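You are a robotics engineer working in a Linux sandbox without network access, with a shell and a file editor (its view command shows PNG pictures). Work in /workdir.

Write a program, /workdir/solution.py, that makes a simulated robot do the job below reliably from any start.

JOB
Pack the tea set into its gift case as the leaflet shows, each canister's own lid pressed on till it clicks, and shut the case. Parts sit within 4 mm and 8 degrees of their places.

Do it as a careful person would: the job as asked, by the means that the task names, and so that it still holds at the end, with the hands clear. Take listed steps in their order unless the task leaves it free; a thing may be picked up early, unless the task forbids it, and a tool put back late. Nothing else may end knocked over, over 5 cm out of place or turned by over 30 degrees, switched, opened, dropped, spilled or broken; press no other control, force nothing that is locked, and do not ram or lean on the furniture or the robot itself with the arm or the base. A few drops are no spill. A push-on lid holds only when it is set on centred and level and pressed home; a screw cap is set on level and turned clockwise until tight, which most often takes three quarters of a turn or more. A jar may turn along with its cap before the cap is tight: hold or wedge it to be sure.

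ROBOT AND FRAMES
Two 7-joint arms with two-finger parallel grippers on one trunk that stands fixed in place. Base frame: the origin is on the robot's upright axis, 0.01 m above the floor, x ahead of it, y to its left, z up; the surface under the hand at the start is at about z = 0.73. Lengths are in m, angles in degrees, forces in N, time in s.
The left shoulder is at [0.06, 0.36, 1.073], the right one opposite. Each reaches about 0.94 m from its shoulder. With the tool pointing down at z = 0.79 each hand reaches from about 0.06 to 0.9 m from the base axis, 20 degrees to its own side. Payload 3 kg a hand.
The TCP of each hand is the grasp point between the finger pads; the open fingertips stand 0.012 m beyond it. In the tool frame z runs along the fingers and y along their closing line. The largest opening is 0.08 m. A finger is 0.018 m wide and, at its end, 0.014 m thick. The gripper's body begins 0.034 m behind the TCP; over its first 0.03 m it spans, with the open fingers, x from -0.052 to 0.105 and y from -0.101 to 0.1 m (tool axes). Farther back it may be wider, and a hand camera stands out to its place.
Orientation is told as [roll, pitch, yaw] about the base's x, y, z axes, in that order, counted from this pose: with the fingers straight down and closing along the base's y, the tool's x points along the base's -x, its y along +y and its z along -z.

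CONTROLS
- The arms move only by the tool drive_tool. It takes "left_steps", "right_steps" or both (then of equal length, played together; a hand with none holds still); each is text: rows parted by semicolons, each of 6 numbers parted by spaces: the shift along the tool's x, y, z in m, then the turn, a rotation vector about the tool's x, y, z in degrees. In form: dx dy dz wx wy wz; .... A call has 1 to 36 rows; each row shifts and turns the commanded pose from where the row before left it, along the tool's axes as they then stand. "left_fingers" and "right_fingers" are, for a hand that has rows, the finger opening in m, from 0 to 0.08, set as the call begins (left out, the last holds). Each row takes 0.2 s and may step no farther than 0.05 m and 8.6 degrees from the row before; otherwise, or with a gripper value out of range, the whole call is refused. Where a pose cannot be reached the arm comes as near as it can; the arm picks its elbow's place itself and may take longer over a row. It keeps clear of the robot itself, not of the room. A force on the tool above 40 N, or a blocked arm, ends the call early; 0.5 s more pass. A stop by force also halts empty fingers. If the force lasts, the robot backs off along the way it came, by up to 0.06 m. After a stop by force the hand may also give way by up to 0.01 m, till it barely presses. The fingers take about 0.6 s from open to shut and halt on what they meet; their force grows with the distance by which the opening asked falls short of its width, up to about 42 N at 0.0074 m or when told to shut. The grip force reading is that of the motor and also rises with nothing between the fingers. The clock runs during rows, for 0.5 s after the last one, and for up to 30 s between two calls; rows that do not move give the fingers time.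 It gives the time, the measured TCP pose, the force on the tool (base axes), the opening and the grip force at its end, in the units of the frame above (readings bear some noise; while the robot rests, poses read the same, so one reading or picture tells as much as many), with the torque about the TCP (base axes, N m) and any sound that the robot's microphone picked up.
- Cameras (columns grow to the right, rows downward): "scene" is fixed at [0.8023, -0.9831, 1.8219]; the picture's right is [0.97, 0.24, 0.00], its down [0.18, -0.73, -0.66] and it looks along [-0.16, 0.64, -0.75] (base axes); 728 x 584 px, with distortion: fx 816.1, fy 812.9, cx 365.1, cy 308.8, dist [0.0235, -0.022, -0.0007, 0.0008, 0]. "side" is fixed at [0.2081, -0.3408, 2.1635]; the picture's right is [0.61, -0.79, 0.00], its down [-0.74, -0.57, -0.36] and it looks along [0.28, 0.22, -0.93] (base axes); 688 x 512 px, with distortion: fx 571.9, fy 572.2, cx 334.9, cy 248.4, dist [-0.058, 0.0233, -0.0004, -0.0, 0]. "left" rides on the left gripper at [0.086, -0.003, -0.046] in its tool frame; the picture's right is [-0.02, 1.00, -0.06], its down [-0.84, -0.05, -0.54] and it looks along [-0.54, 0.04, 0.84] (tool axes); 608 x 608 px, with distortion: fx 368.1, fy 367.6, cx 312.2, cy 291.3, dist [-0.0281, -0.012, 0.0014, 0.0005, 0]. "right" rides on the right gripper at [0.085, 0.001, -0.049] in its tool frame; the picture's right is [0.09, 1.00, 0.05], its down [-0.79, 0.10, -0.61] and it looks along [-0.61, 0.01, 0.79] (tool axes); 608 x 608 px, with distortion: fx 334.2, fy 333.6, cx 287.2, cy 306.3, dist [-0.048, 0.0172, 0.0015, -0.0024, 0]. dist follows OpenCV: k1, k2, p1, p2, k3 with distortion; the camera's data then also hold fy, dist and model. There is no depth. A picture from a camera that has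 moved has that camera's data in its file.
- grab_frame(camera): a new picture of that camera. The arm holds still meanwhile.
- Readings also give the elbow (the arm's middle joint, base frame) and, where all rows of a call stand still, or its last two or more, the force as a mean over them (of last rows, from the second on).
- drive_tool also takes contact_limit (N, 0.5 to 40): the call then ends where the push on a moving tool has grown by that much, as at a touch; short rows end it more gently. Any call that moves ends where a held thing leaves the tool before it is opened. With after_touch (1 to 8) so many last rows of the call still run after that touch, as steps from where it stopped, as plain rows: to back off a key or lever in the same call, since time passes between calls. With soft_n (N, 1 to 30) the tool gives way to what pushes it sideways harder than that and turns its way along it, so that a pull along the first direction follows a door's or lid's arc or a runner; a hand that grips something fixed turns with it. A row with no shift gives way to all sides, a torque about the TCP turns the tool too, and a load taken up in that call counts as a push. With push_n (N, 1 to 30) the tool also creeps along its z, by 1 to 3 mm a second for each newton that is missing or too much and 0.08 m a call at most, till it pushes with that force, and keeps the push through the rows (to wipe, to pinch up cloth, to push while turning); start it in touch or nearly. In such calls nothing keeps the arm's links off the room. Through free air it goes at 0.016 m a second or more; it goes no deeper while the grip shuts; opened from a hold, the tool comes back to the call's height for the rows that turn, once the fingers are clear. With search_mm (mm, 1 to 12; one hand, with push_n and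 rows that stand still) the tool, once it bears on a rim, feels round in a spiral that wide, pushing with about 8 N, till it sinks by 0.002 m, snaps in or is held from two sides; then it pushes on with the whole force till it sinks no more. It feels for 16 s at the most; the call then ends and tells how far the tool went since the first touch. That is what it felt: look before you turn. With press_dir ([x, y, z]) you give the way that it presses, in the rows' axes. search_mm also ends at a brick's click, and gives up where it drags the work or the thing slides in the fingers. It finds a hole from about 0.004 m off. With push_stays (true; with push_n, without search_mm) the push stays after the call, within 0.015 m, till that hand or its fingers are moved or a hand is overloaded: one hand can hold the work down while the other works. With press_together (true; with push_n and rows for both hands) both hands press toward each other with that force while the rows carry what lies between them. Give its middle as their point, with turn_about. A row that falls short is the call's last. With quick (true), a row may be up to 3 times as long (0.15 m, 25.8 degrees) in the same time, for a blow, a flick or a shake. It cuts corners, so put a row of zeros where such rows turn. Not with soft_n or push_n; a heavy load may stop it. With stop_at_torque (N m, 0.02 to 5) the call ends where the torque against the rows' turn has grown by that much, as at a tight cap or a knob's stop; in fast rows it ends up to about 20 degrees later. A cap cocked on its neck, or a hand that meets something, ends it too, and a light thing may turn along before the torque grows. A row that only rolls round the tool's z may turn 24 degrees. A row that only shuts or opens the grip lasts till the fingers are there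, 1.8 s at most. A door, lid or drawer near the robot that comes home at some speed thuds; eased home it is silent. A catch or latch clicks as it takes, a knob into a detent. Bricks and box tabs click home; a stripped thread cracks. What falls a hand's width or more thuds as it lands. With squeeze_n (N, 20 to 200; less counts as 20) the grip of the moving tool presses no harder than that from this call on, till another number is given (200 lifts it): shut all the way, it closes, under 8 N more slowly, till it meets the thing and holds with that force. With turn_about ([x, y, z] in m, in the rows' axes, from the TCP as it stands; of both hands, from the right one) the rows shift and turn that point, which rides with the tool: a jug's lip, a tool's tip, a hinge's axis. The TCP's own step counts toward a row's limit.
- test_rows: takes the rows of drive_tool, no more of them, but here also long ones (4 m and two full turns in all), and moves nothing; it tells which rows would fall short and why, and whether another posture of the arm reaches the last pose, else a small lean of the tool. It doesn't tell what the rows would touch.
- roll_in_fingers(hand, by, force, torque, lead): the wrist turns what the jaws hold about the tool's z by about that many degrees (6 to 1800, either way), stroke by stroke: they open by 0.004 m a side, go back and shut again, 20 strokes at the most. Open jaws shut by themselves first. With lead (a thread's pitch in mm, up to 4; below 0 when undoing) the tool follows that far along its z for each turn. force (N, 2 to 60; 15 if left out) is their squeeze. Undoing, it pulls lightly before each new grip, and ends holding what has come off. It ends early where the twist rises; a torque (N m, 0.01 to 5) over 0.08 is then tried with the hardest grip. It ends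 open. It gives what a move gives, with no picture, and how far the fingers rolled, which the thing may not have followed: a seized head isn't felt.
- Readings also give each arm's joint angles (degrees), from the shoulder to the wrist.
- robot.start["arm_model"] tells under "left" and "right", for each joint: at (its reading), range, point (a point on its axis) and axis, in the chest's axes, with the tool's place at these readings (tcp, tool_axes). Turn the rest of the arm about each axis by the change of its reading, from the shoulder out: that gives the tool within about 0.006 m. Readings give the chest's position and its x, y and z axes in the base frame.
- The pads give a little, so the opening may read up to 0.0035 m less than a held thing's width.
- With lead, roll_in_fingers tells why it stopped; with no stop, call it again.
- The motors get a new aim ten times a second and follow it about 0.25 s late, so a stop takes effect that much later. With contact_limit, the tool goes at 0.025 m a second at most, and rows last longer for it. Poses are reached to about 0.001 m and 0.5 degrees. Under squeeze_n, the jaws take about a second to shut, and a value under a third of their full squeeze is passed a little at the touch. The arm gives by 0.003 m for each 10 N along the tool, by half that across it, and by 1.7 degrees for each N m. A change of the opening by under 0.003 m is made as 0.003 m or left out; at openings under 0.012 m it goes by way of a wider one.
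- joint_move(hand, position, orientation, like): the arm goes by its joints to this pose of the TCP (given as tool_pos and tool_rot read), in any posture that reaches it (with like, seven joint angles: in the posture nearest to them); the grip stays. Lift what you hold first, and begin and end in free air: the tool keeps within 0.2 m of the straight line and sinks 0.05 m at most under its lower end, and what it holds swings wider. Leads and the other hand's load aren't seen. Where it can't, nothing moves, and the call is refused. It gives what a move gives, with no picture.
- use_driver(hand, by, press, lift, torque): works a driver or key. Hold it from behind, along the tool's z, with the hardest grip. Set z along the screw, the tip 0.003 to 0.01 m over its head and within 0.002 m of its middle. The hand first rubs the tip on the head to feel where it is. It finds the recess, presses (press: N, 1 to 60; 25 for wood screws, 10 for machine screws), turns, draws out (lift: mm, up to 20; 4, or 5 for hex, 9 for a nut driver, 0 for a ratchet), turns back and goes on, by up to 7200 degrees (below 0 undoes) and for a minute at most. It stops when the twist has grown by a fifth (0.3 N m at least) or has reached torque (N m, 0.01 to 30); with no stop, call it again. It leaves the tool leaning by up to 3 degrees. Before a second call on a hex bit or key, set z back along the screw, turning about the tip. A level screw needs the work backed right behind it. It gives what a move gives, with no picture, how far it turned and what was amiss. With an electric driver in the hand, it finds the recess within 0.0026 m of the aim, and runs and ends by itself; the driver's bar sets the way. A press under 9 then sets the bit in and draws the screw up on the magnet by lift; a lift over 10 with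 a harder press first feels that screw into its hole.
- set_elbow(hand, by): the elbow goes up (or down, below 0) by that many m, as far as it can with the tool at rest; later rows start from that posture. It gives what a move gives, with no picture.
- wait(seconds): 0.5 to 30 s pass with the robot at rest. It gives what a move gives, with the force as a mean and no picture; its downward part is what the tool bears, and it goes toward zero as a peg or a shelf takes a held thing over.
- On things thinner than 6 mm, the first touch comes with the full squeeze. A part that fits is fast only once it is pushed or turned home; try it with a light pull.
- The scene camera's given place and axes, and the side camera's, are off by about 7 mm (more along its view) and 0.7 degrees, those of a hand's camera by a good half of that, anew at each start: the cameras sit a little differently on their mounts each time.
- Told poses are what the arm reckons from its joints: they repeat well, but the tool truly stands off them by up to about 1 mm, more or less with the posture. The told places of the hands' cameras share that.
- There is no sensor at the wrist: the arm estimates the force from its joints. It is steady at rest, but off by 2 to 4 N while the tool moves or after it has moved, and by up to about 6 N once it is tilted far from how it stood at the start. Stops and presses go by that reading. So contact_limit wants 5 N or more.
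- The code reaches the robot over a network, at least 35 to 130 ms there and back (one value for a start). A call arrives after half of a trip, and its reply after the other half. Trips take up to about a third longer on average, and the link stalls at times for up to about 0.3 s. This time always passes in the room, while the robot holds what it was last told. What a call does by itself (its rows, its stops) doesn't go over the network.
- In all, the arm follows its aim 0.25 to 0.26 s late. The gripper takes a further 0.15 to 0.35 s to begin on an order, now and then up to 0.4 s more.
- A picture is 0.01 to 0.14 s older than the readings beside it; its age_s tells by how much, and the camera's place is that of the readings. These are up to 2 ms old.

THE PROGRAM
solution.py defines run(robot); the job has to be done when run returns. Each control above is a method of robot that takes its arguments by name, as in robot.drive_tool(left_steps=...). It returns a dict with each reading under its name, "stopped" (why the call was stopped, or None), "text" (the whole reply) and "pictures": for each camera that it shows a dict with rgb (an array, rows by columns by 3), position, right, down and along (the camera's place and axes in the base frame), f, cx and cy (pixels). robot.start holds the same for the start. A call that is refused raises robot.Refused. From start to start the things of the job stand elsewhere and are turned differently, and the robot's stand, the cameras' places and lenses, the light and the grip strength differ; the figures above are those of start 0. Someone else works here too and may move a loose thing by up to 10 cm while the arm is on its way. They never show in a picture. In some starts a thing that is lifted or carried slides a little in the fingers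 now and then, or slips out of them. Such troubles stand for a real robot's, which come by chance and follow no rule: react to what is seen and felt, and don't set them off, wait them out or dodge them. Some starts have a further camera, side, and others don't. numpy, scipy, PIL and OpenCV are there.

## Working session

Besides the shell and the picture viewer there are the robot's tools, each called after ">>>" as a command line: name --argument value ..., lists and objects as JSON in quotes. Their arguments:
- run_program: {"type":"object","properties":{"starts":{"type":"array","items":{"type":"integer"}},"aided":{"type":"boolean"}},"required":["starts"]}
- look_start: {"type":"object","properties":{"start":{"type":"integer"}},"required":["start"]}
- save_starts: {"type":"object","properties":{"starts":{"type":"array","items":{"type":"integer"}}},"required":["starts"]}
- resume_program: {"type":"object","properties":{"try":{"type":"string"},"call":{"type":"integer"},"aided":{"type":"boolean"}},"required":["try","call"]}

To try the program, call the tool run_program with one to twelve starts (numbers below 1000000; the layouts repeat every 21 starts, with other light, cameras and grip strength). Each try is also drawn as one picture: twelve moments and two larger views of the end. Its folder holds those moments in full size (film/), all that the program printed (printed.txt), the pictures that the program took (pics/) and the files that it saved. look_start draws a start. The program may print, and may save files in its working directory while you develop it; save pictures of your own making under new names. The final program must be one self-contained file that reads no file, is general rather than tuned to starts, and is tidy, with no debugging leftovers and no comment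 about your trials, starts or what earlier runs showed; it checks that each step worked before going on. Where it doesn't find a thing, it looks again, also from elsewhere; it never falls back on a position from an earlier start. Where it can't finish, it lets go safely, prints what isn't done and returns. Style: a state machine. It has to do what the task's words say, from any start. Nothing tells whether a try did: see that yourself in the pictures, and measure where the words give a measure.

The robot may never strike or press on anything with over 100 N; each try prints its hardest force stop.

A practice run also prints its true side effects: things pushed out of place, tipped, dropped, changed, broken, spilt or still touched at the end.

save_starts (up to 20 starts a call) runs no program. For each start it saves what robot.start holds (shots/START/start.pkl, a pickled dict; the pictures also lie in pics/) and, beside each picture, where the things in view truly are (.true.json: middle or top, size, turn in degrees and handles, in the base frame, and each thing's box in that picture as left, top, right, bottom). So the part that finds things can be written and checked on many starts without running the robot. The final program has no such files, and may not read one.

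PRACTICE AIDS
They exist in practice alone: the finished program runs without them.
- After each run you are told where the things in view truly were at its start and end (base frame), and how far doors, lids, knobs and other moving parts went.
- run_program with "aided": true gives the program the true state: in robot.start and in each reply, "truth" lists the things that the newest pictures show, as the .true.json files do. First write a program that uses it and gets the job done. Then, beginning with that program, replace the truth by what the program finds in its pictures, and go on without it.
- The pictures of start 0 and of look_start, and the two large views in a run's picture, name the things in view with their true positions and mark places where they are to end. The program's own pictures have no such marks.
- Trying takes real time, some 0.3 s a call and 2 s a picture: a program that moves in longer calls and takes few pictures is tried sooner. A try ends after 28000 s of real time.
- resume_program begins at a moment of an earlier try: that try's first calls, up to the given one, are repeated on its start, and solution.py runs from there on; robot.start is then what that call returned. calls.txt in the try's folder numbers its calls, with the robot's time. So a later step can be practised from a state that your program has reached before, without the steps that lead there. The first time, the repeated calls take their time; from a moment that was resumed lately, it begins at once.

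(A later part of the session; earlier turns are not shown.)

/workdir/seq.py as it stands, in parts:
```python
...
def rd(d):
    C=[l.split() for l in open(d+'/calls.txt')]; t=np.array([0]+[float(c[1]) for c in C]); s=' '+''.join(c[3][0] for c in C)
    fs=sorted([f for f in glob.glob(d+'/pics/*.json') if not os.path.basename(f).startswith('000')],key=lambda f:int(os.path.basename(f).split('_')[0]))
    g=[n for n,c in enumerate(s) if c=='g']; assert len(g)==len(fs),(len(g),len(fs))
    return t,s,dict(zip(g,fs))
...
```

```bash
cd /workdir && cat src/00_head.py src/10_view.py
```

```text
"""Pack the tea set into its gift case and shut the case.

The hand cameras are calibrated on the wells of the case.  Every part is found
by fitting its outline to the pictures: on the table, in the fingers and in its
seat.  Moves are checked against a sphere model of the arm.  A state machine
(class Packer) takes the steps in the order of the leaflet.

Lengths are in metres and angles in degrees; tables of shapes are in mm at the
set's nominal size.
"""
import copy
import itertools
from collections import Counter

import cv2
import numpy as np
from scipy import ndimage
from scipy.optimize import least_squares, linear_sum_assignment
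from scipy.spatial.distance import cdist
from scipy.spatial.transform import Rotation

MM = 1e-3
UP = np.array([0.0, 0.0, 1.0])
TOOL_DOWN = np.diag([-1.0, 1.0, -1.0])
TABLE_GUESS = 0.74


# ---------------------------------------------------------------- geometry

def unit(v):
    v = np.asarray(v, float)
    return v / np.maximum(np.linalg.norm(v, axis=-1, keepdims=True), 1e-12)


def length(v):
    return np.sqrt(np.einsum("...i,...i", v, v))


def wrap(angle):
    return (angle + 180.0) % 360.0 - 180.0


def turn(axis, angle):
    """Rotation matrix about 'x', 'y' or 'z'."""
    return Rotation.from_euler(axis, angle, degrees=True).as_matrix()


def spin(rotvec):
    """Rotation matrix of a rotation vector in radians."""
    return Rotation.from_rotvec(rotvec).as_matrix()


def rotvec(matrix):
    return Rotation.from_matrix(matrix).as_rotvec()


def pose(position=(0, 0, 0), axes=np.eye(3)):
    frame = np.eye(4)
    frame[:3, :3], frame[:3, 3] = axes, position
    return frame


def tool_pose(position, yaw=0.0, pitch=0.0, roll=0.0):
    axes = Rotation.from_euler("xyz", [roll, pitch, yaw], degrees=True).as_matrix()
    return pose(position, axes @ TOOL_DOWN)


def shifted(frame, by):
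    frame = np.array(frame)
    frame[..., :3, 3] += by
    return frame


def to_world(frame, points):
    return np.asarray(points, float) @ frame[:3, :3].T + frame[:3, 3]


def carried(frames, points):
    """The points as each of many frames carries them."""
    return points @ frames[:, :3, :3].transpose(0, 2, 1) + frames[:, None, :3, 3]


def to_local(frame, points):
    return (np.asarray(points, float) - frame[:3, 3]) @ frame[:3, :3]


def heading(direction):
    return np.degrees(np.arctan2(direction[1], direction[0]))


def gap(a, b):
    """Distance and angle between two poses."""
    return length(a[:3, 3] - b[:3, 3]), np.degrees(length(rotvec(a[:3, :3].T @ b[:3, :3])))


def between(a, b, step, angle_step):
    """Evenly spaced poses after a, up to and including b."""
    distance, angle = gap(a, b)
    count = int(max(1, np.ceil(distance / step - 1e-6), np.ceil(angle / angle_step - 1e-6)))
    swing = rotvec(a[:3, :3].T @ b[:3, :3])
    return [pose(a[:3, 3] + t * (b[:3, 3] - a[:3, 3]), a[:3, :3] @ spin(t * swing))
            for t in np.arange(1, count + 1) / count]


def circle(count):
    angle = np.arange(count) * 2 * np.pi / count
    return np.stack([np.cos(angle), np.sin(angle), np.zeros(count)], axis=1)


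def corners(low, high):
    return np.array(list(itertools.product(*zip(low, high))), float)


def box_distance(points, low, high):
    """Signed distance from points to a box along the axes."""
    beyond = np.maximum(low - points, points - high)
    deepest = np.maximum(np.maximum(beyond[..., 0], beyond[..., 1]), beyond[..., -1])
    return length(np.maximum(beyond, 0)) + np.minimum(deepest, 0)


def softened(residuals, scale):
    """Residuals whose squares sum to a Cauchy loss, so that outliers count little."""
    return np.sign(residuals) * scale * np.sqrt(np.log1p((residuals / scale) ** 2))
# ---------------------------------------------------------------- pictures

def camera_pose(picture):
    u, _, vt = np.linalg.svd(np.stack([picture["right"], picture["down"], picture["along"]], axis=1))
    return pose(picture["position"], u @ vt)


class Mount:
    """Where a camera sits on its hand: as told, and the correction found for that."""

    def __init__(self, picture, tool):
        self.told = np.linalg.inv(tool) @ camera_pose(picture)
        self.correction = np.zeros(6)
        self.table_colour = None

    def aimed(self, target, distance, yaw, pitch):
        """Tool pose that shows the target in the part of the picture free of the fingers."""
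        sight = unit(self.told[:3, 2] - 0.2 * self.told[:3, 1])
        tool = tool_pose(target, yaw, pitch)
        return shifted(tool, -tool[:3, :3] @ (self.told[:3, 3] + distance * sight))


class View:
    """One picture of a hand camera with its geometry."""

    def __init__(self, picture, mount, opening):
        self.rgb = np.asarray(picture["rgb"])[..., :3].astype(np.float32)
        self.size = np.array(self.rgb.shape[1::-1])
        self.focal = np.array([picture["f"], picture.get("fy", picture["f"])])
        self.middle = np.array([picture["cx"], picture["cy"]])
        self.lens = np.array(picture.get("dist", np.zeros(5)), float)
        self.told = camera_pose(picture)
        self.mount = mount
        self.tool = self.told @ np.linalg.inv(mount.told)
        self.adjust(mount.correction)
        self.open_area = self._outside_gripper(opening)
        self.lifted = 16 * np.sqrt(self.rgb + 12)
        self.faint = max(1.5, 2.5 * float(np.median(np.sqrt(gradient_tensor(self.lifted)[1]))))
        self._fields = {}

    def adjust(self, correction):
        self.frame = self.told @ pose(correction[:3], spin(correction[3:]))
        self.eye = self.frame[:3, 3]

    def project(self, points):
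        local = to_local(self.frame, points)
        depth = np.maximum(local[..., 2], 1e-4)
        x, y = np.clip(local[..., 0] / depth, -1.5, 1.5), np.clip(local[..., 1] / depth, -1.5, 1.5)
        k1, k2, p1, p2, k3 = self.lens
        rr = np.minimum(x * x + y * y, 2.4)
        gain = 1 + rr * (k1 + rr * (k2 + rr * k3))
        bent = np.stack([x * gain + 2 * p1 * x * y + p2 * (rr + 2 * x * x),
                         y * gain + 2 * p2 * x * y + p1 * (rr + 2 * y * y)], axis=-1)
        return bent * self.focal + self.middle

    def normals(self, points, tangents):
        """Pixels of points on a curve, and the curve's normals in the picture."""
        pixels = self.project(points)
        along = unit(self.project(points + 0.2 * MM * tangents) - pixels)
        return pixels, np.stack([-along[:, 1], along[:, 0]], axis=1)

    def blank(self, image, solid):
        """Set the image to zero where it shows the convex solid with these corners."""
        points = np.vstack([solid + t * (solid[:, None] - solid) for t in (0.3, 0.5)]).reshape(-1, 3)
        points = points[to_local(self.frame, points)[:, 2] > 0]
        if len(points):
            cv2.fillConvexPoly(image, cv2.convexHull(np.round(self.project(points)).astype(np.int32)), 0)

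    def _outside_gripper(self, opening):
        area = np.ones(self.rgb.shape[:2], np.uint8)
        half = opening / 2 / MM
        solids = [corners((-20, -104, -60), (21, 104, -33))]
        for side in (1, -1):
            tip = corners((-10, half - 1, -7), (10, half + 16, 13))
            root = corners((-11, half + 11, -40), (11, half + 27, -21))
            neck = np.vstack([corners((-10, half + 6, -7), (10, half + 16, -5)), root])
            solids += [tip * (1, side, 1), neck * (1, side, 1)]
        for solid in solids:
            self.blank(area, to_world(self.tool, solid * MM))
        margin = 7 if self.mount.correction.any() else 25
        return cv2.erode(area, np.ones((margin, margin), np.uint8))

    def shows(self, pixels):
        """Which pixels lie in the picture and clear of the hand's own gripper."""
        inside = ((pixels > 4) & (pixels < self.size - 5)).all(axis=-1)
        at = np.clip(np.round(pixels), 0, self.size - 1).astype(int)
        return inside & (self.open_area[at[..., 1], at[..., 0]] > 0)

    def edge_field(self, blur=0):
        """Direction and clearness of the edge at each pixel, as in edge_field."""
        if blur not in self._fields:
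            self._fields[blur] = (cv2.GaussianBlur(self.edge_field(), (0, 0), blur) if blur
                                  else edge_field(self.lifted, self.faint))
        return self._fields[blur]

    def yellowness(self):
        return self.rgb[..., :2].mean(axis=2) - self.rgb[..., 2]


def sample(image, pixels):
    """The image's values at a list or a grid of pixels."""
    grid = np.asarray(pixels, np.float32)
    if grid.size == 0:
        return np.zeros(grid.shape[:-1] + image.shape[2:], np.float32)
    if grid.ndim == 2:
        return sample(image, grid[None])[0]
    return cv2.remap(image, grid, None, cv2.INTER_LINEAR, borderMode=cv2.BORDER_REPLICATE)


def gradient_tensor(image):
    """The squared colour gradient at each pixel: as a vector at twice its angle, and its size."""
    smooth = cv2.GaussianBlur(image, (0, 0), 0.7)
    across, down = (cv2.Sobel(smooth, cv2.CV_32F, dx, 1 - dx, scale=1 / 8) for dx in (1, 0))
    add = np.ones((1, 3), np.float32)
    xx, yy, xy = (cv2.transform(a * b, add) for a, b in ((across, across), (down, down), (across, down)))
    return cv2.merge([xx - yy, 2 * xy]), xx + yy


def doubled(normals):
    """Unit vectors at twice their angle."""
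    x, y = normals.T
    return np.stack([x * x - y * y, 2 * x * y], axis=1)


def edge_field(image, faint):
    """Edge normals at twice their angle, of length near 1 on a clear edge and near 0 beside it."""
    squared, energy = gradient_tensor(image)
    nearby = cv2.dilate(energy, np.ones((3, 3), np.uint8))
    return squared / (0.5 * energy + 0.5 * nearby + faint ** 2)[..., None]


PROFILE_STEP = 0.25


def slopes(image, pixels, normals, reach):
    """Offsets along the normals, and the image's slope at each of them."""
    count = int(np.ceil(reach / PROFILE_STEP))
    offsets = np.arange(-count - 6, count + 7) * PROFILE_STEP
    line = pixels[:, None] + normals[:, None] * offsets[None, :, None]
    aside = normals[:, None, ::-1] * (1, -1)
    values = sum(sample(image, line + k * aside) for k in (-1, 0, 1)) / 3
    slope = ndimage.gaussian_filter1d(values, 0.6 / PROFILE_STEP, axis=1, order=1) / PROFILE_STEP
    return offsets[6:-6], slope[:, 6:-6]


def peaks(offsets, response):
    """Offset and height of the best peak in each row; height 0 where there is none."""
    left, mid, right = response[:, :-2], response[:, 1:-1], response[:, 2:]
    is_peak = (mid >= left) & (mid > right)
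    worth = np.where(is_peak, mid, 0) * np.exp(-0.5 * (offsets[1:-1] / offsets[-1]) ** 2)
    at = np.arange(len(response)), worth.argmax(axis=1)
    bend = np.minimum(left[at] - 2 * mid[at] + right[at], -1e-9)
    fine = np.clip(0.5 * (left[at] - right[at]) / bend, -1, 1)
    return offsets[1:-1][at[1]] + PROFILE_STEP * fine, np.where(is_peak[at], mid[at], 0)


def flat_grid(low, high, step, height):
    """Points of a level plane; the first index runs along x, the second along y."""
    x, y = np.meshgrid(np.arange(low[0], high[0], step), np.arange(low[1], high[1], step), indexing="ij")
    return np.stack([x, y, np.full_like(x, height)], axis=-1)
```

```bash
cd /workdir && cat src/30_parts.py src/80_worker.py
```

```text
# ---------------------------------------------------------------- the parts
# A part's frame lies in the middle of its foot, with z up and the teapot's spout along x.

class Shape:
    """A turned body.

    profile: rows of radius, height and how clearly an edge shows there, from the foot up.
    tubes: bent rods on the body, as rows of x, z and radius.
    top: the height and radii of the circles by which it is looked for.
    discs: the room that it takes, as rows of radius, lower and upper height.
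    """

    def __init__(self, profile, top, discs=None, tubes=()):
        self.profile = np.array(profile, float)
        self.top = top
        self.radius, self.height = self.profile[:, :2].max(axis=0)
        self.discs = discs or [(self.radius, 0, self.height)]
        self.side = self.profile[:self.profile[:, 1].argmax() + 1]
        rods = [np.linspace(a, b, 5)[1:4] for tube in tubes for a, b in zip(tube, tube[1:])]
        self.rods = np.insert(np.reshape(rods, (-1, 3)), 1, 0, axis=1)
        self.span = max([self.radius, *(np.abs(self.rods[:, 0]) + self.rods[:, 3])])
        self.rod_ways = unit(np.repeat(self.rods[2::3, :3] - self.rods[::3, :3], 3, axis=0))

    def radius_at(self, height):
        return np.interp(height, self.side[:, 1], self.side[:, 0], left=-1, right=-1)

    def blocks(self, eye, points, margin):
        """Whether the body, grown by the margin, stands between the eye and each point."""
        rays = unit(eye - points)
        nearest = ((UP * self.height / 2 - points) * rays).sum(axis=1)
        span = np.hypot(self.radius, self.height / 2)
        steps = np.maximum(nearest[:, None] + np.linspace(-span, span, 28), 1.5)
        way = points[:, None] + rays[:, None] * steps[..., None]
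        level = np.clip(way[..., 2], 0, self.height)
        inside = (length(way[..., :2]) < self.radius_at(level) + margin) & (
            np.abs(way[..., 2] - self.height / 2) < self.height / 2 + margin)
        return inside.any(axis=1)

    def outline(self, eye):
        """The edges that show from the eye: points, directions and weights."""
        radius, height, crease = self.profile.T
        ring = circle(48)
        rise, spread = np.diff(height), np.diff(radius)
        offset = spread * (eye[2] - height[:-1]) + rise * radius[:-1]
        facing = rise[:, None] * (ring @ eye) > offset[:, None]
        points, ways, weights = [], [], []
        for k in range(1, len(radius) - 1):
            limb = facing[k - 1] != facing[k]
            shaded = height[k] <= 4 < eye[2]
            openness = min(1.0, 0.3 + 2.5 * abs(unit(eye - UP * height[k])[2]))
            weight = openness * np.maximum(limb * (0.3 if shaded else 1.0), crease[k] * (facing[k - 1] & facing[k]))
            points.append(ring * radius[k] + UP * height[k])
            ways.append(np.cross(UP, ring))
            weights.append(weight)
        for k in np.flatnonzero((np.abs(offset) < rise * length(eye[:2])) & (rise > 1.5)):
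            count = int(np.ceil(np.hypot(rise[k], spread[k]) * length(unit(eye)[:2]) / 3))
            t = (np.arange(count)[:, None] + 0.5) / count
            for side in (1, -1):
                angle = np.arctan2(eye[1], eye[0]) + side * np.arccos(offset[k] / (rise[k] * length(eye[:2])))
                out = np.array([np.cos(angle), np.sin(angle), 0])
                run = out * spread[k] + UP * rise[k]
                points.append(out * radius[k] + UP * height[k] + t * run)
                ways.append(np.tile(unit(run), (count, 1)))
                weights.append(np.ones(count))
        for side in (1, -1):
            centres = self.rods[:, :3]
            points.append(centres + side * self.rods[:, 3:] * unit(np.cross(self.rod_ways, eye - centres)))
            ways.append(self.rod_ways)
            weights.append(0.7 * (length(np.cross(self.rod_ways, unit(eye - centres))) > 0.5))
        points, ways, weights = np.vstack(points), np.vstack(ways), np.concatenate(weights)
        keep = weights > 0
        keep[keep] = ~self.blocks(eye, points[keep], -0.4)
        return points[keep], ways[keep], weights[keep]


SHAPES = {
    "teapot": Shape([(0, 0, 0), (24, 0, 0), (29, 5, 0), (32, 11, 0), (33.3, 18, 0), (33.2, 26, 0), (30.5, 32, 0),
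                     (27, 38, 0), (22, 43, 0), (22, 47, 0.6), (19.2, 47, 1), (0, 47, 0)], (47, (19.2, 22)),
                    discs=[(33.3, 0, 31), (28, 31, 39), (23, 39, 47)],
                    tubes=[[(-33, 33.5, 3.4), (-44, 36, 3.4), (-52.5, 32.7, 3.4), (-55.2, 24, 3.4),
                            (-52.7, 15.7, 3.4), (-46, 12.5, 3.4), (-35, 12.5, 3.4)],
                           [(36, 22, 6.5), (43.3, 25.5, 6), (47.9, 34.5, 4.8), (52.5, 43.5, 3.6)]]),
    "clay lid": Shape([(0, 0, 0), (17.5, 0, 0), (17.5, 6, 0), (23, 6, 0), (23, 9.5, 1), (6, 12, 0), (6.7, 22.5, 0),
                       (4.8, 24.6, 0), (0, 24.6, 0)], (9.5, (23,)), discs=[(23, 0, 11), (7, 11, 24.6)]),
    "beaker": Shape([(0, 0, 0), (25.5, 0, 0.5), (26.3, 43, 0), (26.6, 54, 1), (23.5, 54, 1), (0, 54, 0)],
                    (54, (23.5, 26.6))),
    "strainer": Shape([(0, 0, 0), (17, 0, 0.5), (22.5, 18, 0), (27.8, 18, 0), (28, 27, 1), (20.2, 27, 1), (0, 27, 0)],
                      (27, (20.2, 28))),
    "cup": Shape([(0, 0, 0), (16.8, 0, 0), (20.4, 6, 0), (23.5, 38, 0), (23.9, 40, 1), (0, 40, 0)], (40, (23.7,))),
    "canister": Shape([(0, 0, 0), (21.6, 0, 0.5), (21.8, 47.5, 0.4), (18.6, 47.5, 0), (18.4, 56.5, 0),
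                       (17.4, 58, 0.5), (0, 58, 0)], (57.5, (17.9,))),
    "lid": Shape([(0, 0, 0), (19.2, 0, 1), (21.7, 0, 0.5), (21.8, 14.5, 0), (21.3, 15.5, 0.6), (0, 16, 0)],
                 (15.5, (21.5,))),
}


class Part:
    def __init__(self, kind, frame, mm):
        self.kind, self.shape, self.frame, self.mm = kind, SHAPES[kind], frame, mm
        self.colour = None
        self.packed = False

    def __str__(self):
        return f"{self.colour} {self.kind}" if self.colour else self.kind

    @property
    def foot(self):
        return self.frame[:3, 3]

    @property
    def middle(self):
        return self.at(UP * self.shape.height / 2)

    @property
    def crown(self):
        """The middle of the rim or top by which it is seen best."""
        return self.at(UP * self.shape.top[0])

    @property
    def lowest(self):
        """The height of the body's lowest point."""
        radius, height, _ = self.shape.profile.T
        return self.foot[2] + (height * self.frame[2, 2] - radius * length(self.frame[2, :2])).min() * self.mm

    @property
    def tilt(self):
        return np.degrees(np.arccos(np.clip(self.frame[2, 2], -1, 1)))

    def at(self, points):
        return to_world(self.frame, np.asarray(points, float) * self.mm)

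    def local(self, points):
        return to_local(self.frame, points) / self.mm

    def moved(self, frame):
        other = Part(self.kind, frame, self.mm)
        other.colour = self.colour
        return other

    def placed(self, middle, axes):
        """The part with its middle at a point, turned to these axes."""
        return self.moved(pose(middle - axes[:, 2] * self.shape.height / 2 * self.mm, axes))

    def distance(self, points, body=True):
        """Roughly the signed distance from the points to the part, or only to the rods on its body."""
        local = self.local(points)
        flat = np.stack([length(local[..., :2]), local[..., 2]], axis=-1)
        distances = [box_distance(flat, (-radius, low), (radius, high)) + (0 if body else np.inf)
                     for radius, low, high in self.shape.discs]
        distances += [length(local - rod[:3]) - rod[3] - 2 for rod in self.shape.rods[1::3]]
        return np.min(distances, axis=0) * self.mm

    def solids(self, margin):
        """Corners of convex solids that cover the part."""
        for radius, low, high in self.shape.discs:
            yield self.at(np.vstack([circle(12) * (radius + margin) + UP * z for z in (low - margin, high + margin)]))
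        for side in (1, -1):
            rods = self.shape.rods[side * self.shape.rods[:, 0] > 0, :3]
            if len(rods):
                yield self.at(corners(rods.min(axis=0) - 6 - margin, rods.max(axis=0) + 6 + margin))

    def colour_spots(self, eye):
        """Points at which the eye sees the part's own colour."""
        ring = circle(24)
        if self.tilt > 20:
            return self.middle + ring * 5 * MM
        if self.kind == "canister":
            near_side = ring[ring @ unit(self.local(eye) * (1, 1, 0)) > 0.5] * self.shape.radius
            points = np.vstack([near_side + UP * z for z in (20, 32, 42)])
            return self.at(points[:len(points) * (length(unit(self.local(eye))[:2]) > 0.3)])
        return self.at(np.vstack([ring * radius for radius in (5, 11)]) + UP * self.shape.height)

    def hides(self, eye, points):
        eye, points = self.local(eye), self.local(points)
        rays = unit(eye - points)
        near = length(np.cross(UP * self.shape.height / 2 - points, rays)) < 65
        hidden = np.zeros(len(points), bool)
        if near.any():
            hidden[near] = self.shape.blocks(eye, points[near], 1.0)
            to_rods = self.shape.rods[:, :3] - points[near, None]
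            hidden[near] |= ((length(np.cross(to_rods, rays[near, None])) < self.shape.rods[:, 3] + 2)
                             & ((to_rods * rays[near, None]).sum(axis=2) > 0)).any(axis=1)
        return hidden

    def edges(self, view, hidden):
        """The part's outline as far as the view shows it, and the share of the whole that this is."""
        points, ways, weights = self.shape.outline(self.local(view.eye))
        points, ways = self.at(points), ways @ self.frame[:3, :3].T
        seen = view.shows(view.project(points))
        if seen.any():
            seen[seen] = ~hidden(view.eye, points[seen])
        return points[seen], ways[seen], weights[seen], weights[seen].sum() / weights.sum()


def outline_match(part, views, hidden, shifts=np.zeros((1, 3)), blur=0):
    """How much of the part's outline, moved by each shift, lies on edges of the views, and how much of it shows."""
    total, count = np.zeros(len(shifts)), 0.0
    for view in views:
        points, ways, weights, share = part.edges(view, hidden)
        if share > 0.15:
            pixels, normals = view.normals(points, ways)
            moves = view.project(part.middle + shifts) - view.project(part.middle)
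            field = sample(view.edge_field(blur), pixels.astype(np.float32) + moves.astype(np.float32)[:, None])
            total += field.reshape(len(shifts), -1) @ (doubled(normals) * weights[:, None]).astype(np.float32).ravel()
            count += weights.sum()
    return total, count


def outline_scores(*arguments):
    """The share of the outline that matches, as in outline_match."""
    total, count = outline_match(*arguments)
    return total / (count + 8)


def slide_to_outline(part, views, hidden, reach, step):
    """Slide the part sideways to where its outline matches best."""
    shifts = flat_grid((-reach, -reach), (reach + step / 2,) * 2, step, 0.0).reshape(-1, 3)
    pixels = max(step * view.focal[0] / length(view.eye - part.foot) for view in views)
    part.frame = shifted(part.frame, shifts[outline_scores(part, views, hidden, shifts, round(pixels / 2)).argmax()])


def fit_outline(part, views, hidden, freedom, axes=np.eye(3), reaches=(4, 2.5, 1.5)):
    """Fit the part's pose to the edges of the views; returns the share of its outline that agrees.

    freedom: the expected errors along (m) and about (degrees) the axes; 0 holds one fixed.
    """
    start, middle = part.frame, part.at(UP * part.shape.height * 0.7)
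    spread = np.concatenate([freedom[:3], np.radians(freedom[3:])])

    def frame_of(x):
        motion = pose(middle + axes @ (x * spread)[:3], spin(axes @ (x * spread)[3:]))
        return motion @ shifted(start, -middle)

    def misses(x):
        frame = frame_of(x)
        return np.concatenate([((view.project(to_world(frame, local)) - pixels) * normals).sum(axis=1)
                               for view, local, pixels, normals in matches])

    x = np.zeros(6)
    for reach in reaches:
        matches, trust, expected = [], [], 8.0
        for view in views:
            points, ways, weights, share = part.edges(view, hidden)
            if share > 0.15:
                pixels, normals = view.normals(points, ways)
                offsets, slope = slopes(view.lifted, pixels, normals, reach)
                offset, strength = peaks(offsets, length(slope))
                matches.append((view, to_local(part.frame, points), pixels + normals * offset[:, None], normals))
                trust.append(weights * strength ** 2 / (strength ** 2 + view.faint ** 2))
                expected += weights.sum()
        if not matches:
            return 0.0
        trust = np.concatenate(trust)
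        x = least_squares(lambda x: np.concatenate([np.sqrt(trust) * softened(misses(x), 0.4 * reach) / 1.5, x]),
                          x, method="lm", max_nfev=60).x
        part.frame = frame_of(x)
    return trust @ (np.abs(misses(x)) < 1.2) / expected


def nothing_hides(_, points):
    return np.zeros(len(points), bool)
# ---------------------------------------------------------------- looking round

# Poses of the left hand for a view over the whole table: x, y, z, yaw, pitch.  The right hand mirrors them.
SURVEY = [(0.40, 0.30, 1.16, 0, 20), (0.50, 0.36, 1.16, 85, 0), (0.68, 0.32, 1.15, 15, 0),
          (0.80, 0.29, 1.14, -120, 12), (0.66, 0.05, 1.15, -20, 0), (0.42, 0.05, 1.16, 0, 20)]
TEA_SET = ["teapot", "beaker", "clay lid", "strainer"] + ["cup"] * 6 + ["canister"] * 3 + ["lid"] * 3
CASE_SIGHT = (0, -20, 0)


def lacking(parts):
    """The kinds of the set's parts that are not among these."""
    return list((Counter(TEA_SET) - Counter(part.kind for part in parts)).elements())


class Surveyor:
    """Moves the hands about and keeps the scene up to date."""

    def __init__(self, robot):
        self.link = Link(robot)
        self.hands = [Hand(self.link, name) for name in ("left", "right")]
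        self.scene = None

    def travel(self, hand, target, joints):
        """Bring the hand to a pose in free air, with the other one resting."""
        for other in self.hands:
            if other is not hand and target is not hand.rest_pose:
                self.rest(other)
        route = find_route(self.scene, hand, hand.joints, joints) if self.scene else [joints]
        if route is None:
            legs = [find_route(self.scene, hand, *ends)
                    for ends in ((hand.joints, hand.rest_joints), (hand.rest_joints, joints))]
            if None in legs:
                raise Trouble(f"no free way for the {hand.name} arm")
            route = legs[0] + legs[1]
        for tool, posture in zip([*hand.arm.forward(np.array(route))[0][:-1], target], route):
            stopped = hand.swing(tool, posture)
            if stopped:
                raise Trouble(f"the {hand.name} arm was stopped: {stopped}")

    def rest(self, hand):
        distance, angle = gap(hand.tool, hand.rest_pose)
        if distance > 0.01 or angle > 5:
            self.travel(hand, hand.rest_pose, hand.rest_joints)

    def look_at(self, hand, target, distances, yaw, pitch=0):
        """A list with one view of the target, or an empty one if the hand can't get a sight of it."""
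        stand = viewpoint(self.scene, hand, target, distances, yaw, pitch)
        if stand is None:
            return []
        self.travel(hand, *stand)
        return [hand.look()]

    def look_round(self, hand, target, distance, facing):
        """Views of the target from both sides, from the front and from above."""
        views, distances = [], distance + np.array([0, 0.06, 0.12, 0.2])
        for yaw, farther, pitch in ((-90, 0, 0), (0, -0.04, 15), (90, 0, 0), (180, 0.1, 30)):
            views += self.look_at(hand, target, distances + farther, facing + yaw, pitch)
        return views

    def look_closely(self, target):
        """Views of a place from several sides, by the hand that is nearer or else by both."""
        case, views = self.scene.case, []
        for hand in sorted(self.hands, key=lambda hand: length(hand.arm.shoulder - target)):
            if len(views) < 3:
                facing = case.yaw + 90 if case.under(target) else heading(target - hand.arm.shoulder)
                views += self.look_round(hand, target, 0.2, facing)
        return views

    def nearest_hand(self, point):
        return min(self.hands, key=lambda hand: length(hand.arm.shoulder - point))

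    def overview(self, swivel=0):
        views = []
        for hand in self.hands:
            poses = np.array([tool_pose((x, hand.side * y, z), hand.side * (yaw + swivel), pitch)
                              for x, y, z, yaw, pitch in SURVEY])
            postures, reached = hand.arm.natural(poses)
            for tool, joints in zip(poses[reached], postures[reached]):
                if not self.scene or self.scene.clearance(hand, joints[None], 0.08)[0] > 0.01:
                    self.travel(hand, tool, joints)
                    views.append(hand.look())
        return views

    def first_look(self):
        """Find the case, calibrate both cameras on it and map the table; returns the views taken."""
        for hand in self.hands:
            hand.follow([shifted(hand.tool, UP * max(0.0, 1.15 - hand.tool[2, 3]))], step=0.04, fingers=0.08)
        for hand in sorted(self.hands, key=lambda hand: -hand.side * hand.tool[1, 3]):
            self.rest(hand)
        views = []
        for swivel in (0, -30, 30):
            views += self.overview(swivel)
            case = find_case(views, TABLE_GUESS - CASE_BOX[0, 2] * MM)
            if case and calibrate(case, views) > 0.4:
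                break
        else:
            raise Trouble("the open case is nowhere to be seen")
        case.lid_angle = measure_lid(case, views, np.arange(85, 135, 0.5))
        learn_table_colour(case, views)
        self.scene = Scene(self.hands, case, Room(views, case, []))
        return self.study_case(views, 0.3)

    def locate_case(self, views, held=()):
        """Fit the case to the views, where it was or else anywhere; returns whether they show it."""
        scene = self.scene

        def fit_from(guess):
            trial = scene.with_case_at(guess.frame)
            return refit_case(trial.case, views, trial.but(parts=[*trial.parts, *held]).parts_hide)

        frame = fit_from(scene.case)
        if frame is None:
            guess = find_case(views, scene.case.state[2], scene.case.state[4:])
            frame = guess and fit_from(guess)
        if frame is not None:
            scene.move_case(frame)
        return frame is not None

    def second_look(self):
        """Look over the table anew and see if the case has moved; returns the views taken."""
        scene, before, views = self.scene, self.scene.case.frame, []
        for swivel in (0, -30, 30):
            views += self.overview(swivel)
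            if self.locate_case(views):
                level = shifted(scene.case.frame, UP * (before - scene.case.frame)[2, 3])
                scene.move_case(level if case_shift(before, level) > 0.004 else before)
                return views
        raise Trouble("the open case is nowhere to be seen")

    def study_case(self, views, distance):
        """Add views of the case from all sides, and fit the case and the cameras' mounts to them all."""
        scene = self.scene
        for hand in sorted(self.hands, key=lambda hand: -gap(hand.tool, hand.rest_pose)[0]):
            views = views + self.look_round(hand, scene.case.at(CASE_SIGHT), distance, scene.case.yaw + 90)
        if not self.locate_case(views):
            raise Trouble("the wells of the case don't show as they should")
        case = copy.copy(scene.case)
        if sum(part.packed for part in scene.parts) < 8:
            calibrate(case, views, scene.parts_hide)
        scene.move_case(case.frame)
        scene.case = case
        for part in scene.parts:
            part.mm = case.mm
        return views

    def find_parts(self, views):
        """Find the parts and map the room, looking again from elsewhere while some are missing."""
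        scene, case, visited = self.scene, self.scene.case, []
        for _ in range(5):
            scene.parts = find_standing(TEA_SET, views, case)
            scene.room = Room(views, case, scene.parts)
            spots = [spot for spot in scene.room.doubts if all(length(spot - other) > 0.06 for other in visited)]
            if not lacking(scene.parts):
                return
            for spot in spots[:2]:
                visited.append(spot)
                hand = self.nearest_hand(spot)
                for aside in (-70, 70):
                    views += self.look_at(hand, spot, (0.25, 0.35, 0.45), heading(spot - hand.arm.shoulder) + aside)
        self.search(views)
        scene.room = Room(views, case, scene.parts)

    def search(self, views):
        """Look closely wherever a missing part might stand or lie, till none is missing."""
        scene, visited = self.scene, []
        while lacking(scene.parts):
            case, odd = scene.case, odd_spots(views, scene)
            standing = [part.middle for part in find_standing(lacking(scene.parts), views, case, scene.parts)]
            doubts = Room(views, case, scene.parts).doubts
            spots = [*odd[:1], *standing, case.at(CASE_SIGHT), *odd[1:3], *doubts[:5], *odd[3:]]
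            spots = [spot for spot in spots if all(length(spot - other) > 0.03 for other in visited)]
            if not spots or len(visited) > 14:
                raise Trouble(f"a {lacking(scene.parts)[0]} is nowhere to be seen")
            close = self.look_closely(spots[0])
            views += close
            if not self.identify(close, spots[0]):
                visited.append(spots[0])

    def identify(self, views, place):
        """Add to the scene the missing part that the views show at a place on the table or in the case; returns it."""
        scene, kinds = self.scene, list(dict.fromkeys(lacking(self.scene.parts)))
        if len(views) < 2:
            return None
        in_case = scene.case.under(place) and self.locate_case(views)
        known, spots, feet = Background(views, scene), [np.append(place[:2], scene.case.table + 0.02)], []
        if in_case:
            spots, feet = known.gaps()[:3], scene.case.well_floors()
        evidence = {part: known.evidence(part)
                    for kind in kinds for part in find_fallen(kind, views, scene, spots, feet)}
        if not in_case:
            resting = [at_rest(part, views, scene) for part in sorted(evidence, key=evidence.get)[-4:]]
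            resting += find_standing(kinds, views, scene.case, scene.parts, place[:2] + [[-0.07], [0.07]])
            evidence |= {part: 1.5 * known.evidence(part) + 10 for part in resting if not scene.crowds(part, 0.003)}
        part = max(evidence, key=evidence.get, default=None)
        if not part or evidence[part] < 40:
            return None
        scene.settle(part)
        scene.parts.append(part)
        return part
```

```bash
cd /workdir && cat src/85_handler.py; cat seq.py; ls runs | tail -30; ls runs/040_start95
```

```text
# ---------------------------------------------------------------- handling

GRIP_FORCE = 30
TOUCH = 7


class Handler(Surveyor):
    """The single actions on the parts and on the case; each raises Trouble if it did not work."""

    def __init__(self, robot):
        super().__init__(robot)
        self.stance = None  # of the action under way
        self.at_work = False  # whether its hand is on the stance's way in or out

    def begin(self, stance):
        """Bring the hand to the outer pose of the stance, in the posture that was planned."""
        self.stance, hand = stance, stance.hand
        self.travel(hand, stance.poses[-1], stance.joints)
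        planned, reached = hand.arm.spheres(hand.arm.forward(np.array([stance.joints, hand.joints]))[1])[0]
        if length(planned - reached).max() > 0.03:
            raise Trouble(f"the {hand.name} arm did not take the posture that was planned")
        self.at_work = True
        return hand

    def end(self):
        self.stance, self.at_work = None, False

    def back_out(self):
        """Break off the action under way, and shun its stance from now on."""
        stance, at_work = self.stance, self.at_work
        self.end()
        if stance:
            hand = stance.hand
            hand.arm.shunned.append(stance.poses[0])
            if at_work:
                if not hand.load:
                    hand.follow([], fingers=stance.opening, rest=2)
                way = [shifted(hand.aim, UP * np.clip((stance.poses[-1] - hand.aim)[2, 3], 0, 0.02)), stance.poses[-1]]
                hand.follow(way, step=0.015)

    def approach(self, hand, poses, opening):
        stopped = hand.follow(poses, step=0.005, fingers=opening, contact_limit=TOUCH + 2)
        if gap(hand.tool, poses[-1])[0] > 0.003:
            raise Trouble(f"the {hand.name} hand did not get to its grip: {stopped or 'out of reach'}")

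    def sight(self, part, view, held=()):
        """The resting part as a close view shows it."""
        trials = [part.moved(part.frame), part.moved(part.frame)]
        hidden = self.scene.but(parts=[*self.scene.without(part).parts, *held]).hides
        slide_to_outline(trials[1], [view], hidden, 0.012, 0.001)
        swivel = 3 * (part.kind == "teapot" or 10 < part.tilt < 170)
        agreeing = [fit_outline(trial, [view], hidden, [0.002, 0.002, 0.0004, 0, 0, swivel]) for trial in trials]
        likely = agreeing - 12 * length([trial.foot - part.foot for trial in trials])
        if likely.max() < 0.36:
            raise Trouble(f"the {part} is not where it was")
        return trials[likely.argmax()]

    def sight_case(self, view, held=()):
        before = self.scene.case.frame
        if not self.locate_case([view], held) or case_shift(before, self.scene.case.frame) > 0.012:
            raise Trouble("the case is not where it was")

    def sight_load(self, hand, view):
        """See how far the part has slid down in the fingers; returns it as it stands in the room."""
        part = hand.load.moved(view.tool @ hand.load.frame)
        drops = np.arange(-2, 14)[:, None] * -MM * UP
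        seen = part.moved(shifted(part.frame, drops[outline_scores(part, [view], nothing_hides, drops, 2).argmax()]))
        if fit_outline(seen, [view], nothing_hides, [0.001, 0.001, 0.002, 2, 2, 0], reaches=(6, 3, 2)) < 0.25:
            raise Trouble(f"the {part} has shifted in the fingers")
        slide = (seen.middle - part.middle)[2]
        if slide < -0.002:
            part.frame = shifted(part.frame, slide * UP)
            hand.load.frame = np.linalg.inv(view.tool) @ part.frame
        return part

    def pick(self, part, stance):
        hand, planned = self.begin(stance), part.middle
        self.scene.settle(part)
        part.frame = self.sight(part, hand.look()).frame
        poses = shifted(stance.poses, part.middle - planned)
        above = 2 * part.middle[2] - part.lowest + 0.009 - tip_height(poses[1])
        share = np.clip(above / (poses[2] - poses[1])[2, 3], 0, 1)
        self.approach(hand, [poses[2], poses[1] + share * (poses[2] - poses[1])], stance.opening)
        if length(self.sight(part, hand.look()).middle - part.middle) > 0.003:
            raise Trouble(f"the {part} has moved")
        self.approach(hand, poses[1::-1], stance.opening)
        hand.follow([], fingers=0, rest=1, squeeze_n=GRIP_FORCE)
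        self.scene.parts.remove(part)
        hand.load, hand.taken_at = part.moved(np.linalg.inv(hand.tool) @ part.frame), hand.tool
        hand.load_width = width(part, endwise=abs(hand.load.frame[1, 2]) > 0.7)
        hand.load.frame[1, 3] -= hand.load.middle[1]
        hand.feel_load()
        stopped = hand.follow(poses[1:], step=0.015)
        if stopped:
            raise Trouble(f"the {part} could not be lifted: {stopped}")
        self.end()

    def lower(self, hand, target, beyond):
        """Lower the load to the target, or till it touches; returns how far above the target it has stopped."""
        heights = [0.027, *np.linspace(0.003, -beyond, 6)]  # short rows at the end make the touch gentle
        hand.follow([shifted(target, height * UP) for height in heights], step=0.0025, contact_limit=TOUCH)
        return (hand.tool - target)[2, 3]

    def let_go(self, hand, stance):
        """Open the fingers and draw back; returns the part as it was left."""
        part, hand.load = hand.load.moved(hand.tool @ hand.load.frame), None
        self.scene.parts.append(part)
        hand.follow([], fingers=stance.opening, rest=2)
        hand.follow(shifted(stance.poses[1:], np.maximum((hand.aim - stance.poses[0])[:3, 3], (-1, -1, 0))), step=0.02)
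        self.end()
        return part

    def set_down(self, stance):
        """Put the load on the table; returns the part as it has come to rest."""
        hand, scene = self.begin(stance), self.scene
        planned = stance.poses[0] @ hand.load.frame
        upright = planned[2, 2] > 0.998
        hand.follow([shifted(stance.poses[0], 0.027 * UP)], step=0.015)
        self.lower(hand, stance.poses[0], 0.0015 if upright else 0)
        part = self.let_go(hand, stance)
        part.frame = planned
        if upright:
            part.frame = self.sight(part, hand.look()).frame
            return part
        views = self.look_closely(part.middle)
        scene.parts.remove(part)
        found = self.identify(views, part.middle)
        if not found or found.kind != part.kind:
            raise Trouble(f"the {part} has rolled away")
        found.colour, axes = part.colour, found.frame[:3, :3]
        if abs(axes[2, 2]) < 0.08 and axes[:, 2] @ planned[:3, 2] < -0.5:  # a lying cylinder looks alike both ways
            found.frame = found.placed(found.middle, axes * (1, -1, -1)).frame
        return found

    def line_up(self, hand, seat):
        """Look at the held part and at its seat; returns the tool pose in which it is seated."""
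        view = hand.look()
        part = self.sight_load(hand, view)
        if seat.below:
            seat.below.checked = False
            seat.below.part.frame = self.sight(seat.below.part, view, [part]).frame
        else:
            self.sight_case(view, [part])
        goal = seat.ideal(self.scene.case).frame
        if part.kind != "teapot":
            goal[:3, :3] = turn("z", heading(part.frame[:, 0]))
        return goal @ np.linalg.inv(hand.load.frame)

    def insert(self, stance, seat):
        hand = self.begin(stance)
        target = self.line_up(hand, seat)
        hand.follow([shifted(target, 0.07 * UP), shifted(target, 0.032 * UP)], step=0.015)
        target = self.line_up(hand, seat)
        if self.lower(hand, target, 0.003) > 0.0055:
            hand.follow([], rest=3, push_n=10, search_mm=4, press_dir=(-UP @ hand.tool[:3, :3]).tolist())
        if (hand.tool - target)[2, 3] > 0.0065:
            raise Trouble(f"the {hand.load} did not go into its seat")
        part = self.let_go(hand, stance)
        seat.fill(part, self.scene.case, seat.ideal(self.scene.case).crown)

    def press_lid(self, stance, lid):
        """Press the lid home with the shut fingertips; returns whether it has clicked and stayed on."""
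        hand, axes = stance.hand, stance.poses[0][:3, :3]
        edge = -PAD_HALF * np.sign(axes[2, 0]) * (abs(axes[2, 0]) > 0.05)
        touching = pose(lid.at(UP * lid.shape.height) - axes @ (edge, 0, PAD_MIDDLE + PAD_HALF), axes)
        clear, above = hand.aim, shifted(touching, 0.018 * UP)
        hand.follow([shifted(touching, 0.05 * UP), above], step=0.015, fingers=0)
        for force in (26, 30):
            hand.follow([shifted(touching, -0.002 * UP)], step=0.003, contact_limit=TOUCH)
            hand.follow([], rest=force // 3, push_n=force, press_dir=(-UP @ axes).tolist())
            hand.follow([above], step=0.01)
            if self.clicked():
                break
        hand.follow([clear], fingers=stance.opening)
        return self.clicked()

    def clicked(self):
        """Whether a lid has been heard to snap on, and not to come off after that."""
        sounds = self.link.sounds
        return max(sounds.rfind("snap"), sounds.rfind("click")) > sounds.rfind("pop")

    def haul(self, stance, poses, squeeze):
        """Take hold at the second pose, lead the way to the last but one and let go; returns the motion made."""
        hand = stance.hand
        hand.follow([], fingers=stance.opening, rest=1)
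        self.approach(hand, poses[:2], stance.opening)
        hand.follow([], fingers=0, rest=1, squeeze_n=squeeze)
        if not 0.004 < stance.opening - hand.opening < 0.032:
            raise Trouble("the fingers got no hold of the case")
        self.at_work, gripped = False, hand.tool
        if not hand.follow(poses[2:-2], step=0.011):
            hand.follow(poses[-2:-1], step=0.0012)
        motion = hand.tool @ np.linalg.inv(gripped)
        hand.follow([], fingers=stance.opening, rest=2)
        hand.follow([shifted(hand.aim, (poses[-1] - poses[-2])[:3, 3])], step=0.015)
        return motion

    def drag_case(self, stance, goal):
        hand, scene = self.begin(stance), self.scene
        planned = scene.case.frame
        self.sight_case(hand.look())
        poses = scene.case.frame @ np.linalg.inv(planned) @ np.array(stance.poses[::-1])
        scene.move_case(self.haul(stance, poses, 200) @ scene.case.frame)
        if gap(scene.case.frame, goal)[0] > 0.02:
            raise Trouble("the case did not slide all the way")
        self.end()

    def lower_lid(self, stance):
        self.begin(stance)
        self.haul(stance, stance.poses[::-1], 20)
        stance.hand.follow([shifted(stance.hand.aim, 0.025 * UP)])
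        self.end()
import glob,json,os,sys,re,numpy as np
def rd(d):
    C=[l.split() for l in open(d+'/calls.txt')]; t=np.array([0]+[float(c[1]) for c in C]); s=' '+''.join(c[3][0] for c in C)
    fs=sorted([f for f in glob.glob(d+'/pics/*.json') if not os.path.basename(f).startswith('000')],key=lambda f:int(os.path.basename(f).split('_')[0]))
    g=[n for n,c in enumerate(s) if c=='g']; assert len(g)==len(fs),(len(g),len(fs))
    return t,s,dict(zip(g,fs))
if __name__=='__main__':
  for d in sorted(sum([glob.glob(f'runs/{p}*') for p in sys.argv[1:]],[])):
    t,s,F=rd(d); P={n:np.array(json.load(open(f))['position']) for n,f in F.items()}
    first=min(n for n in P if n>2); ov=[n for n in sorted(P) if np.linalg.norm(P[n]-P[first])<.003]
    print(d[-10:],'overviews',[(n,s[n-18:n]) for n in ov[1:-1]])
028_start76
029_start77
029_start78
029_start79
029_start81
029_start82
029_start84
029_start85
029_start86
030_start78
031_start78
032_start78
033_start78
034_start78
035_start78
036_start78
037_start78
038_start78
039_start83
039_start87
039_start88
039_start89
039_start90
039_start91
040_start92
040_start93
040_start94
040_start95
040_start96
040_start97
calls.txt
film
film.png
pics
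printed.txt
solution.py
```

```bash
cd /workdir && cat src/60_hand.py && cat runs/040_start95/printed.txt && python3 -c "
import seq
t,s,F=seq.rd('runs/040_start95')
print(s[:450]); print([ (n,f.split('/')[-1]) for n,f in list(F.items())[:30]])
print(open(F[5]).read() if 5 in F else '')
"; ls runs/040_start95/pics | head
```

```text
class Trouble(Exception):
    """A step did not go as it should."""


class Link:
    """The robot, and its latest readings."""

    def __init__(self, robot):
        self.robot = robot
        self.readings = robot.start
        self.sounds = ""

    def call(self, control, **arguments):
        self.readings = getattr(self.robot, control)(**arguments)
        self.sounds += str(self.readings.get("heard") or "")
        return self.readings["stopped"]


class Hand:
    """One arm with its gripper and camera."""

    def __init__(self, link, name):
        self.link, self.name = link, name
        start = link.readings
        chest = pose(start["chest position"], np.array(start["chest axes"]).T)
        self.arm = Arm(start["arm_model"][name], chest)
        self.side = np.sign(self.arm.shoulder[1])
        self.rest_pose = tool_pose((0.33, self.arm.shoulder[1], 1.2))
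        self.rest_joints = self.arm.natural(self.rest_pose[None])[0][0]
        centres, radii = self.arm.spheres(self.arm.forward(self.rest_joints[None])[1])
        self.rest_spheres = (np.vstack([centres[0], self.arm.shoulder, to_world(self.rest_pose, -0.07 * UP)]),
                             np.concatenate([radii, [0.12, 0.12]]) + 0.02)
        self.mount = Mount(self._picture(), self.tool)
        self.aim = self.tool  # the commanded pose
        self.load = None  # what the fingers hold, as a part in the tool's frame
        self.load_width = 0.0
        self.taken_at = None  # the tool's pose when the load was gripped

    def _reading(self, key):
        return np.array(self.link.readings[f"{self.name}_{key}"], float)

    def _picture(self):
        return self.link.robot.grab_frame(camera=self.name)["pictures"][self.name]

    @property
    def tool(self):
        roll, pitch, yaw = self._reading("tool_rot")
        return tool_pose(self._reading("tool_pos"), yaw, pitch, roll)

    @property
    def joints(self):
        return np.radians(self._reading("joint angles"))

    @property
    def opening(self):
        return float(self._reading("opening"))

    def feel_load(self):
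        """Raise Trouble if the fingers don't hold what they should."""
        if self.load and (abs(self.opening + 0.0015 - self.load_width) > 0.006 or self._reading("grasp_force") < 5):
            lost, self.load = self.load, None
            raise Trouble(f"the {lost} is not in the fingers")

    def look(self):
        return View(self._picture(), self.mount, self.opening)

    def follow(self, waypoints, step=0.025, fingers=None, rest=0, **options):
        """Drive through the poses and rest for so many rows; returns why it was stopped, or None."""
        poses = [self.aim]
        for waypoint in waypoints:
            poses += between(poses[-1], waypoint, step, min(8.0, 400 * step))
        poses += poses[-1:] * rest
        if fingers is not None:
            options[f"{self.name}_fingers"] = float(np.clip(fingers, 0, 0.08))
        moves = [np.linalg.inv(a) @ b for a, b in zip(poses, poses[1:])]
        rows = [" ".join(f"{v:.6f}" for v in (*move[:3, 3], *np.degrees(rotvec(move[:3, :3])))) for move in moves]
        for first in range(0, len(rows), 36):
            options[f"{self.name}_steps"] = "; ".join(rows[first:first + 36])
            stopped = self.link.call("drive_tool", **options)
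            if stopped:
                break
        tool, self.aim = self.tool, poses[-1]
        if stopped:
            way = [each for a, b in zip(poses, poses[1:]) for each in between(a, b, step / 10, 1.0)]
            self.aim = min(way, key=lambda each: np.dot(gap(each, tool), (1, MM)))
        if "push_n" in options or np.dot(gap(self.aim, tool), (1, MM)) > 0.006:
            self.aim = tool
        self.feel_load()
        return stopped

    def swing(self, target, joints):
        """Go to a pose by the joints, in the posture given; returns why it was stopped, or None.

        A wide swing is made in halves, since the robot would choose a way of its own for it.
        """
        halfway = (self.joints + joints) / 2
        middle = self.arm.forward(halfway[None])[0][0]
        straight = (self.tool + target) / 2
        if length((middle - straight)[:3, 3]) > 0.045 or middle[2, :3] @ unit(straight[2, :3]) < 0.97:
            stopped = self.swing(middle, halfway)
            if stopped:
                return stopped
        roll_pitch_yaw = Rotation.from_matrix(target[:3, :3] @ TOOL_DOWN).as_euler("xyz", degrees=True)
        try:
            stopped = self.link.call("joint_move", hand=self.name, position=target[:3, 3].tolist(),
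                                     orientation=roll_pitch_yaw.tolist(), like=np.degrees(joints).tolist())
            self.aim = self.tool if stopped else target
        except self.link.robot.Refused:
            way = self.arm.forward(np.linspace(self.joints, joints, 12)[1:-1])[0]
            stopped = self.follow([*way, target])
        self.feel_load()
        return stopped or ("out of reach" if gap(self.tool, target)[0] > 0.005 else None)
Setback: a clay lid is nowhere to be seen.
Setback: the black lid has moved.
 ggddjjjjgjgjgjgjgjgjjgjgjgjgjgjgjgjgjgjjgjjjgjgjgjjgjjjgjgjgjgjgjgjjgjjjgjjjgjgjjjgjjjgjjjgjgjjjgjjgjjjgjjgjjgjjjgjjjjgjjgjjgjgjjjgjgjgjjgjjjgjgjgjgjgjgjgjgjgjjgjjgjgjjjjgjgjgjjgjjjjgjjjgjgjgjjjjgjgjgjgjjgjjjgjjjgjjjjgjjjjgjjjgjjjgjjgjjjjgjgjjjgjjjjgjjjgjgjjjgjjjjgddjjjgjgjgjgjgjgjjgjgjgjgjgjgjgjgjgjjgjjjgjgjgjjgjjjgjgjgjgjgjgjjgjjgjjgjgjjjgjgjjjgjjjgjjgjgjjjgjjjgjjjgjjgjjgjgjjjjgdgdddjddddgjjjjgdgdddjjddddgjjjjjgdgddjjjgjgjgjgjgjgjjgjgjgjgjgjgj
[(1, '001_left.json'), (2, '002_right.json'), (9, '010_left.json'), (11, '013_left.json'), (13, '015_left.json'), (15, '018_left.json'), (17, '020_left.json'), (19, '023_left.json'), (22, '026_right.json'), (24, '029_right.json'), (26, '031_right.json'), (28, '034_right.json'), (30, '036_right.json'), (32, '039_right.json'), (34, '042_right.json'), (36, '044_right.json'), (38, '046_right.json'), (41, '050_right.json'), (45, '055_left.json'), (47, '058_left.json'), (49, '061_left.json'), (52, '064_left.json'), (56, '069_left.json'), (58, '072_left.json'), (60, '074_left.json'), (62, '077_left.json'), (64, '080_left.json'), (66, '082_left.json'), (69, '086_left.json'), (73, '091_left.json')]

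000_left.json
000_left.png
000_right.json
000_right.png
000_scene.json
000_scene.png
000_side.json
000_side.png
001_left.json
001_left.png
```

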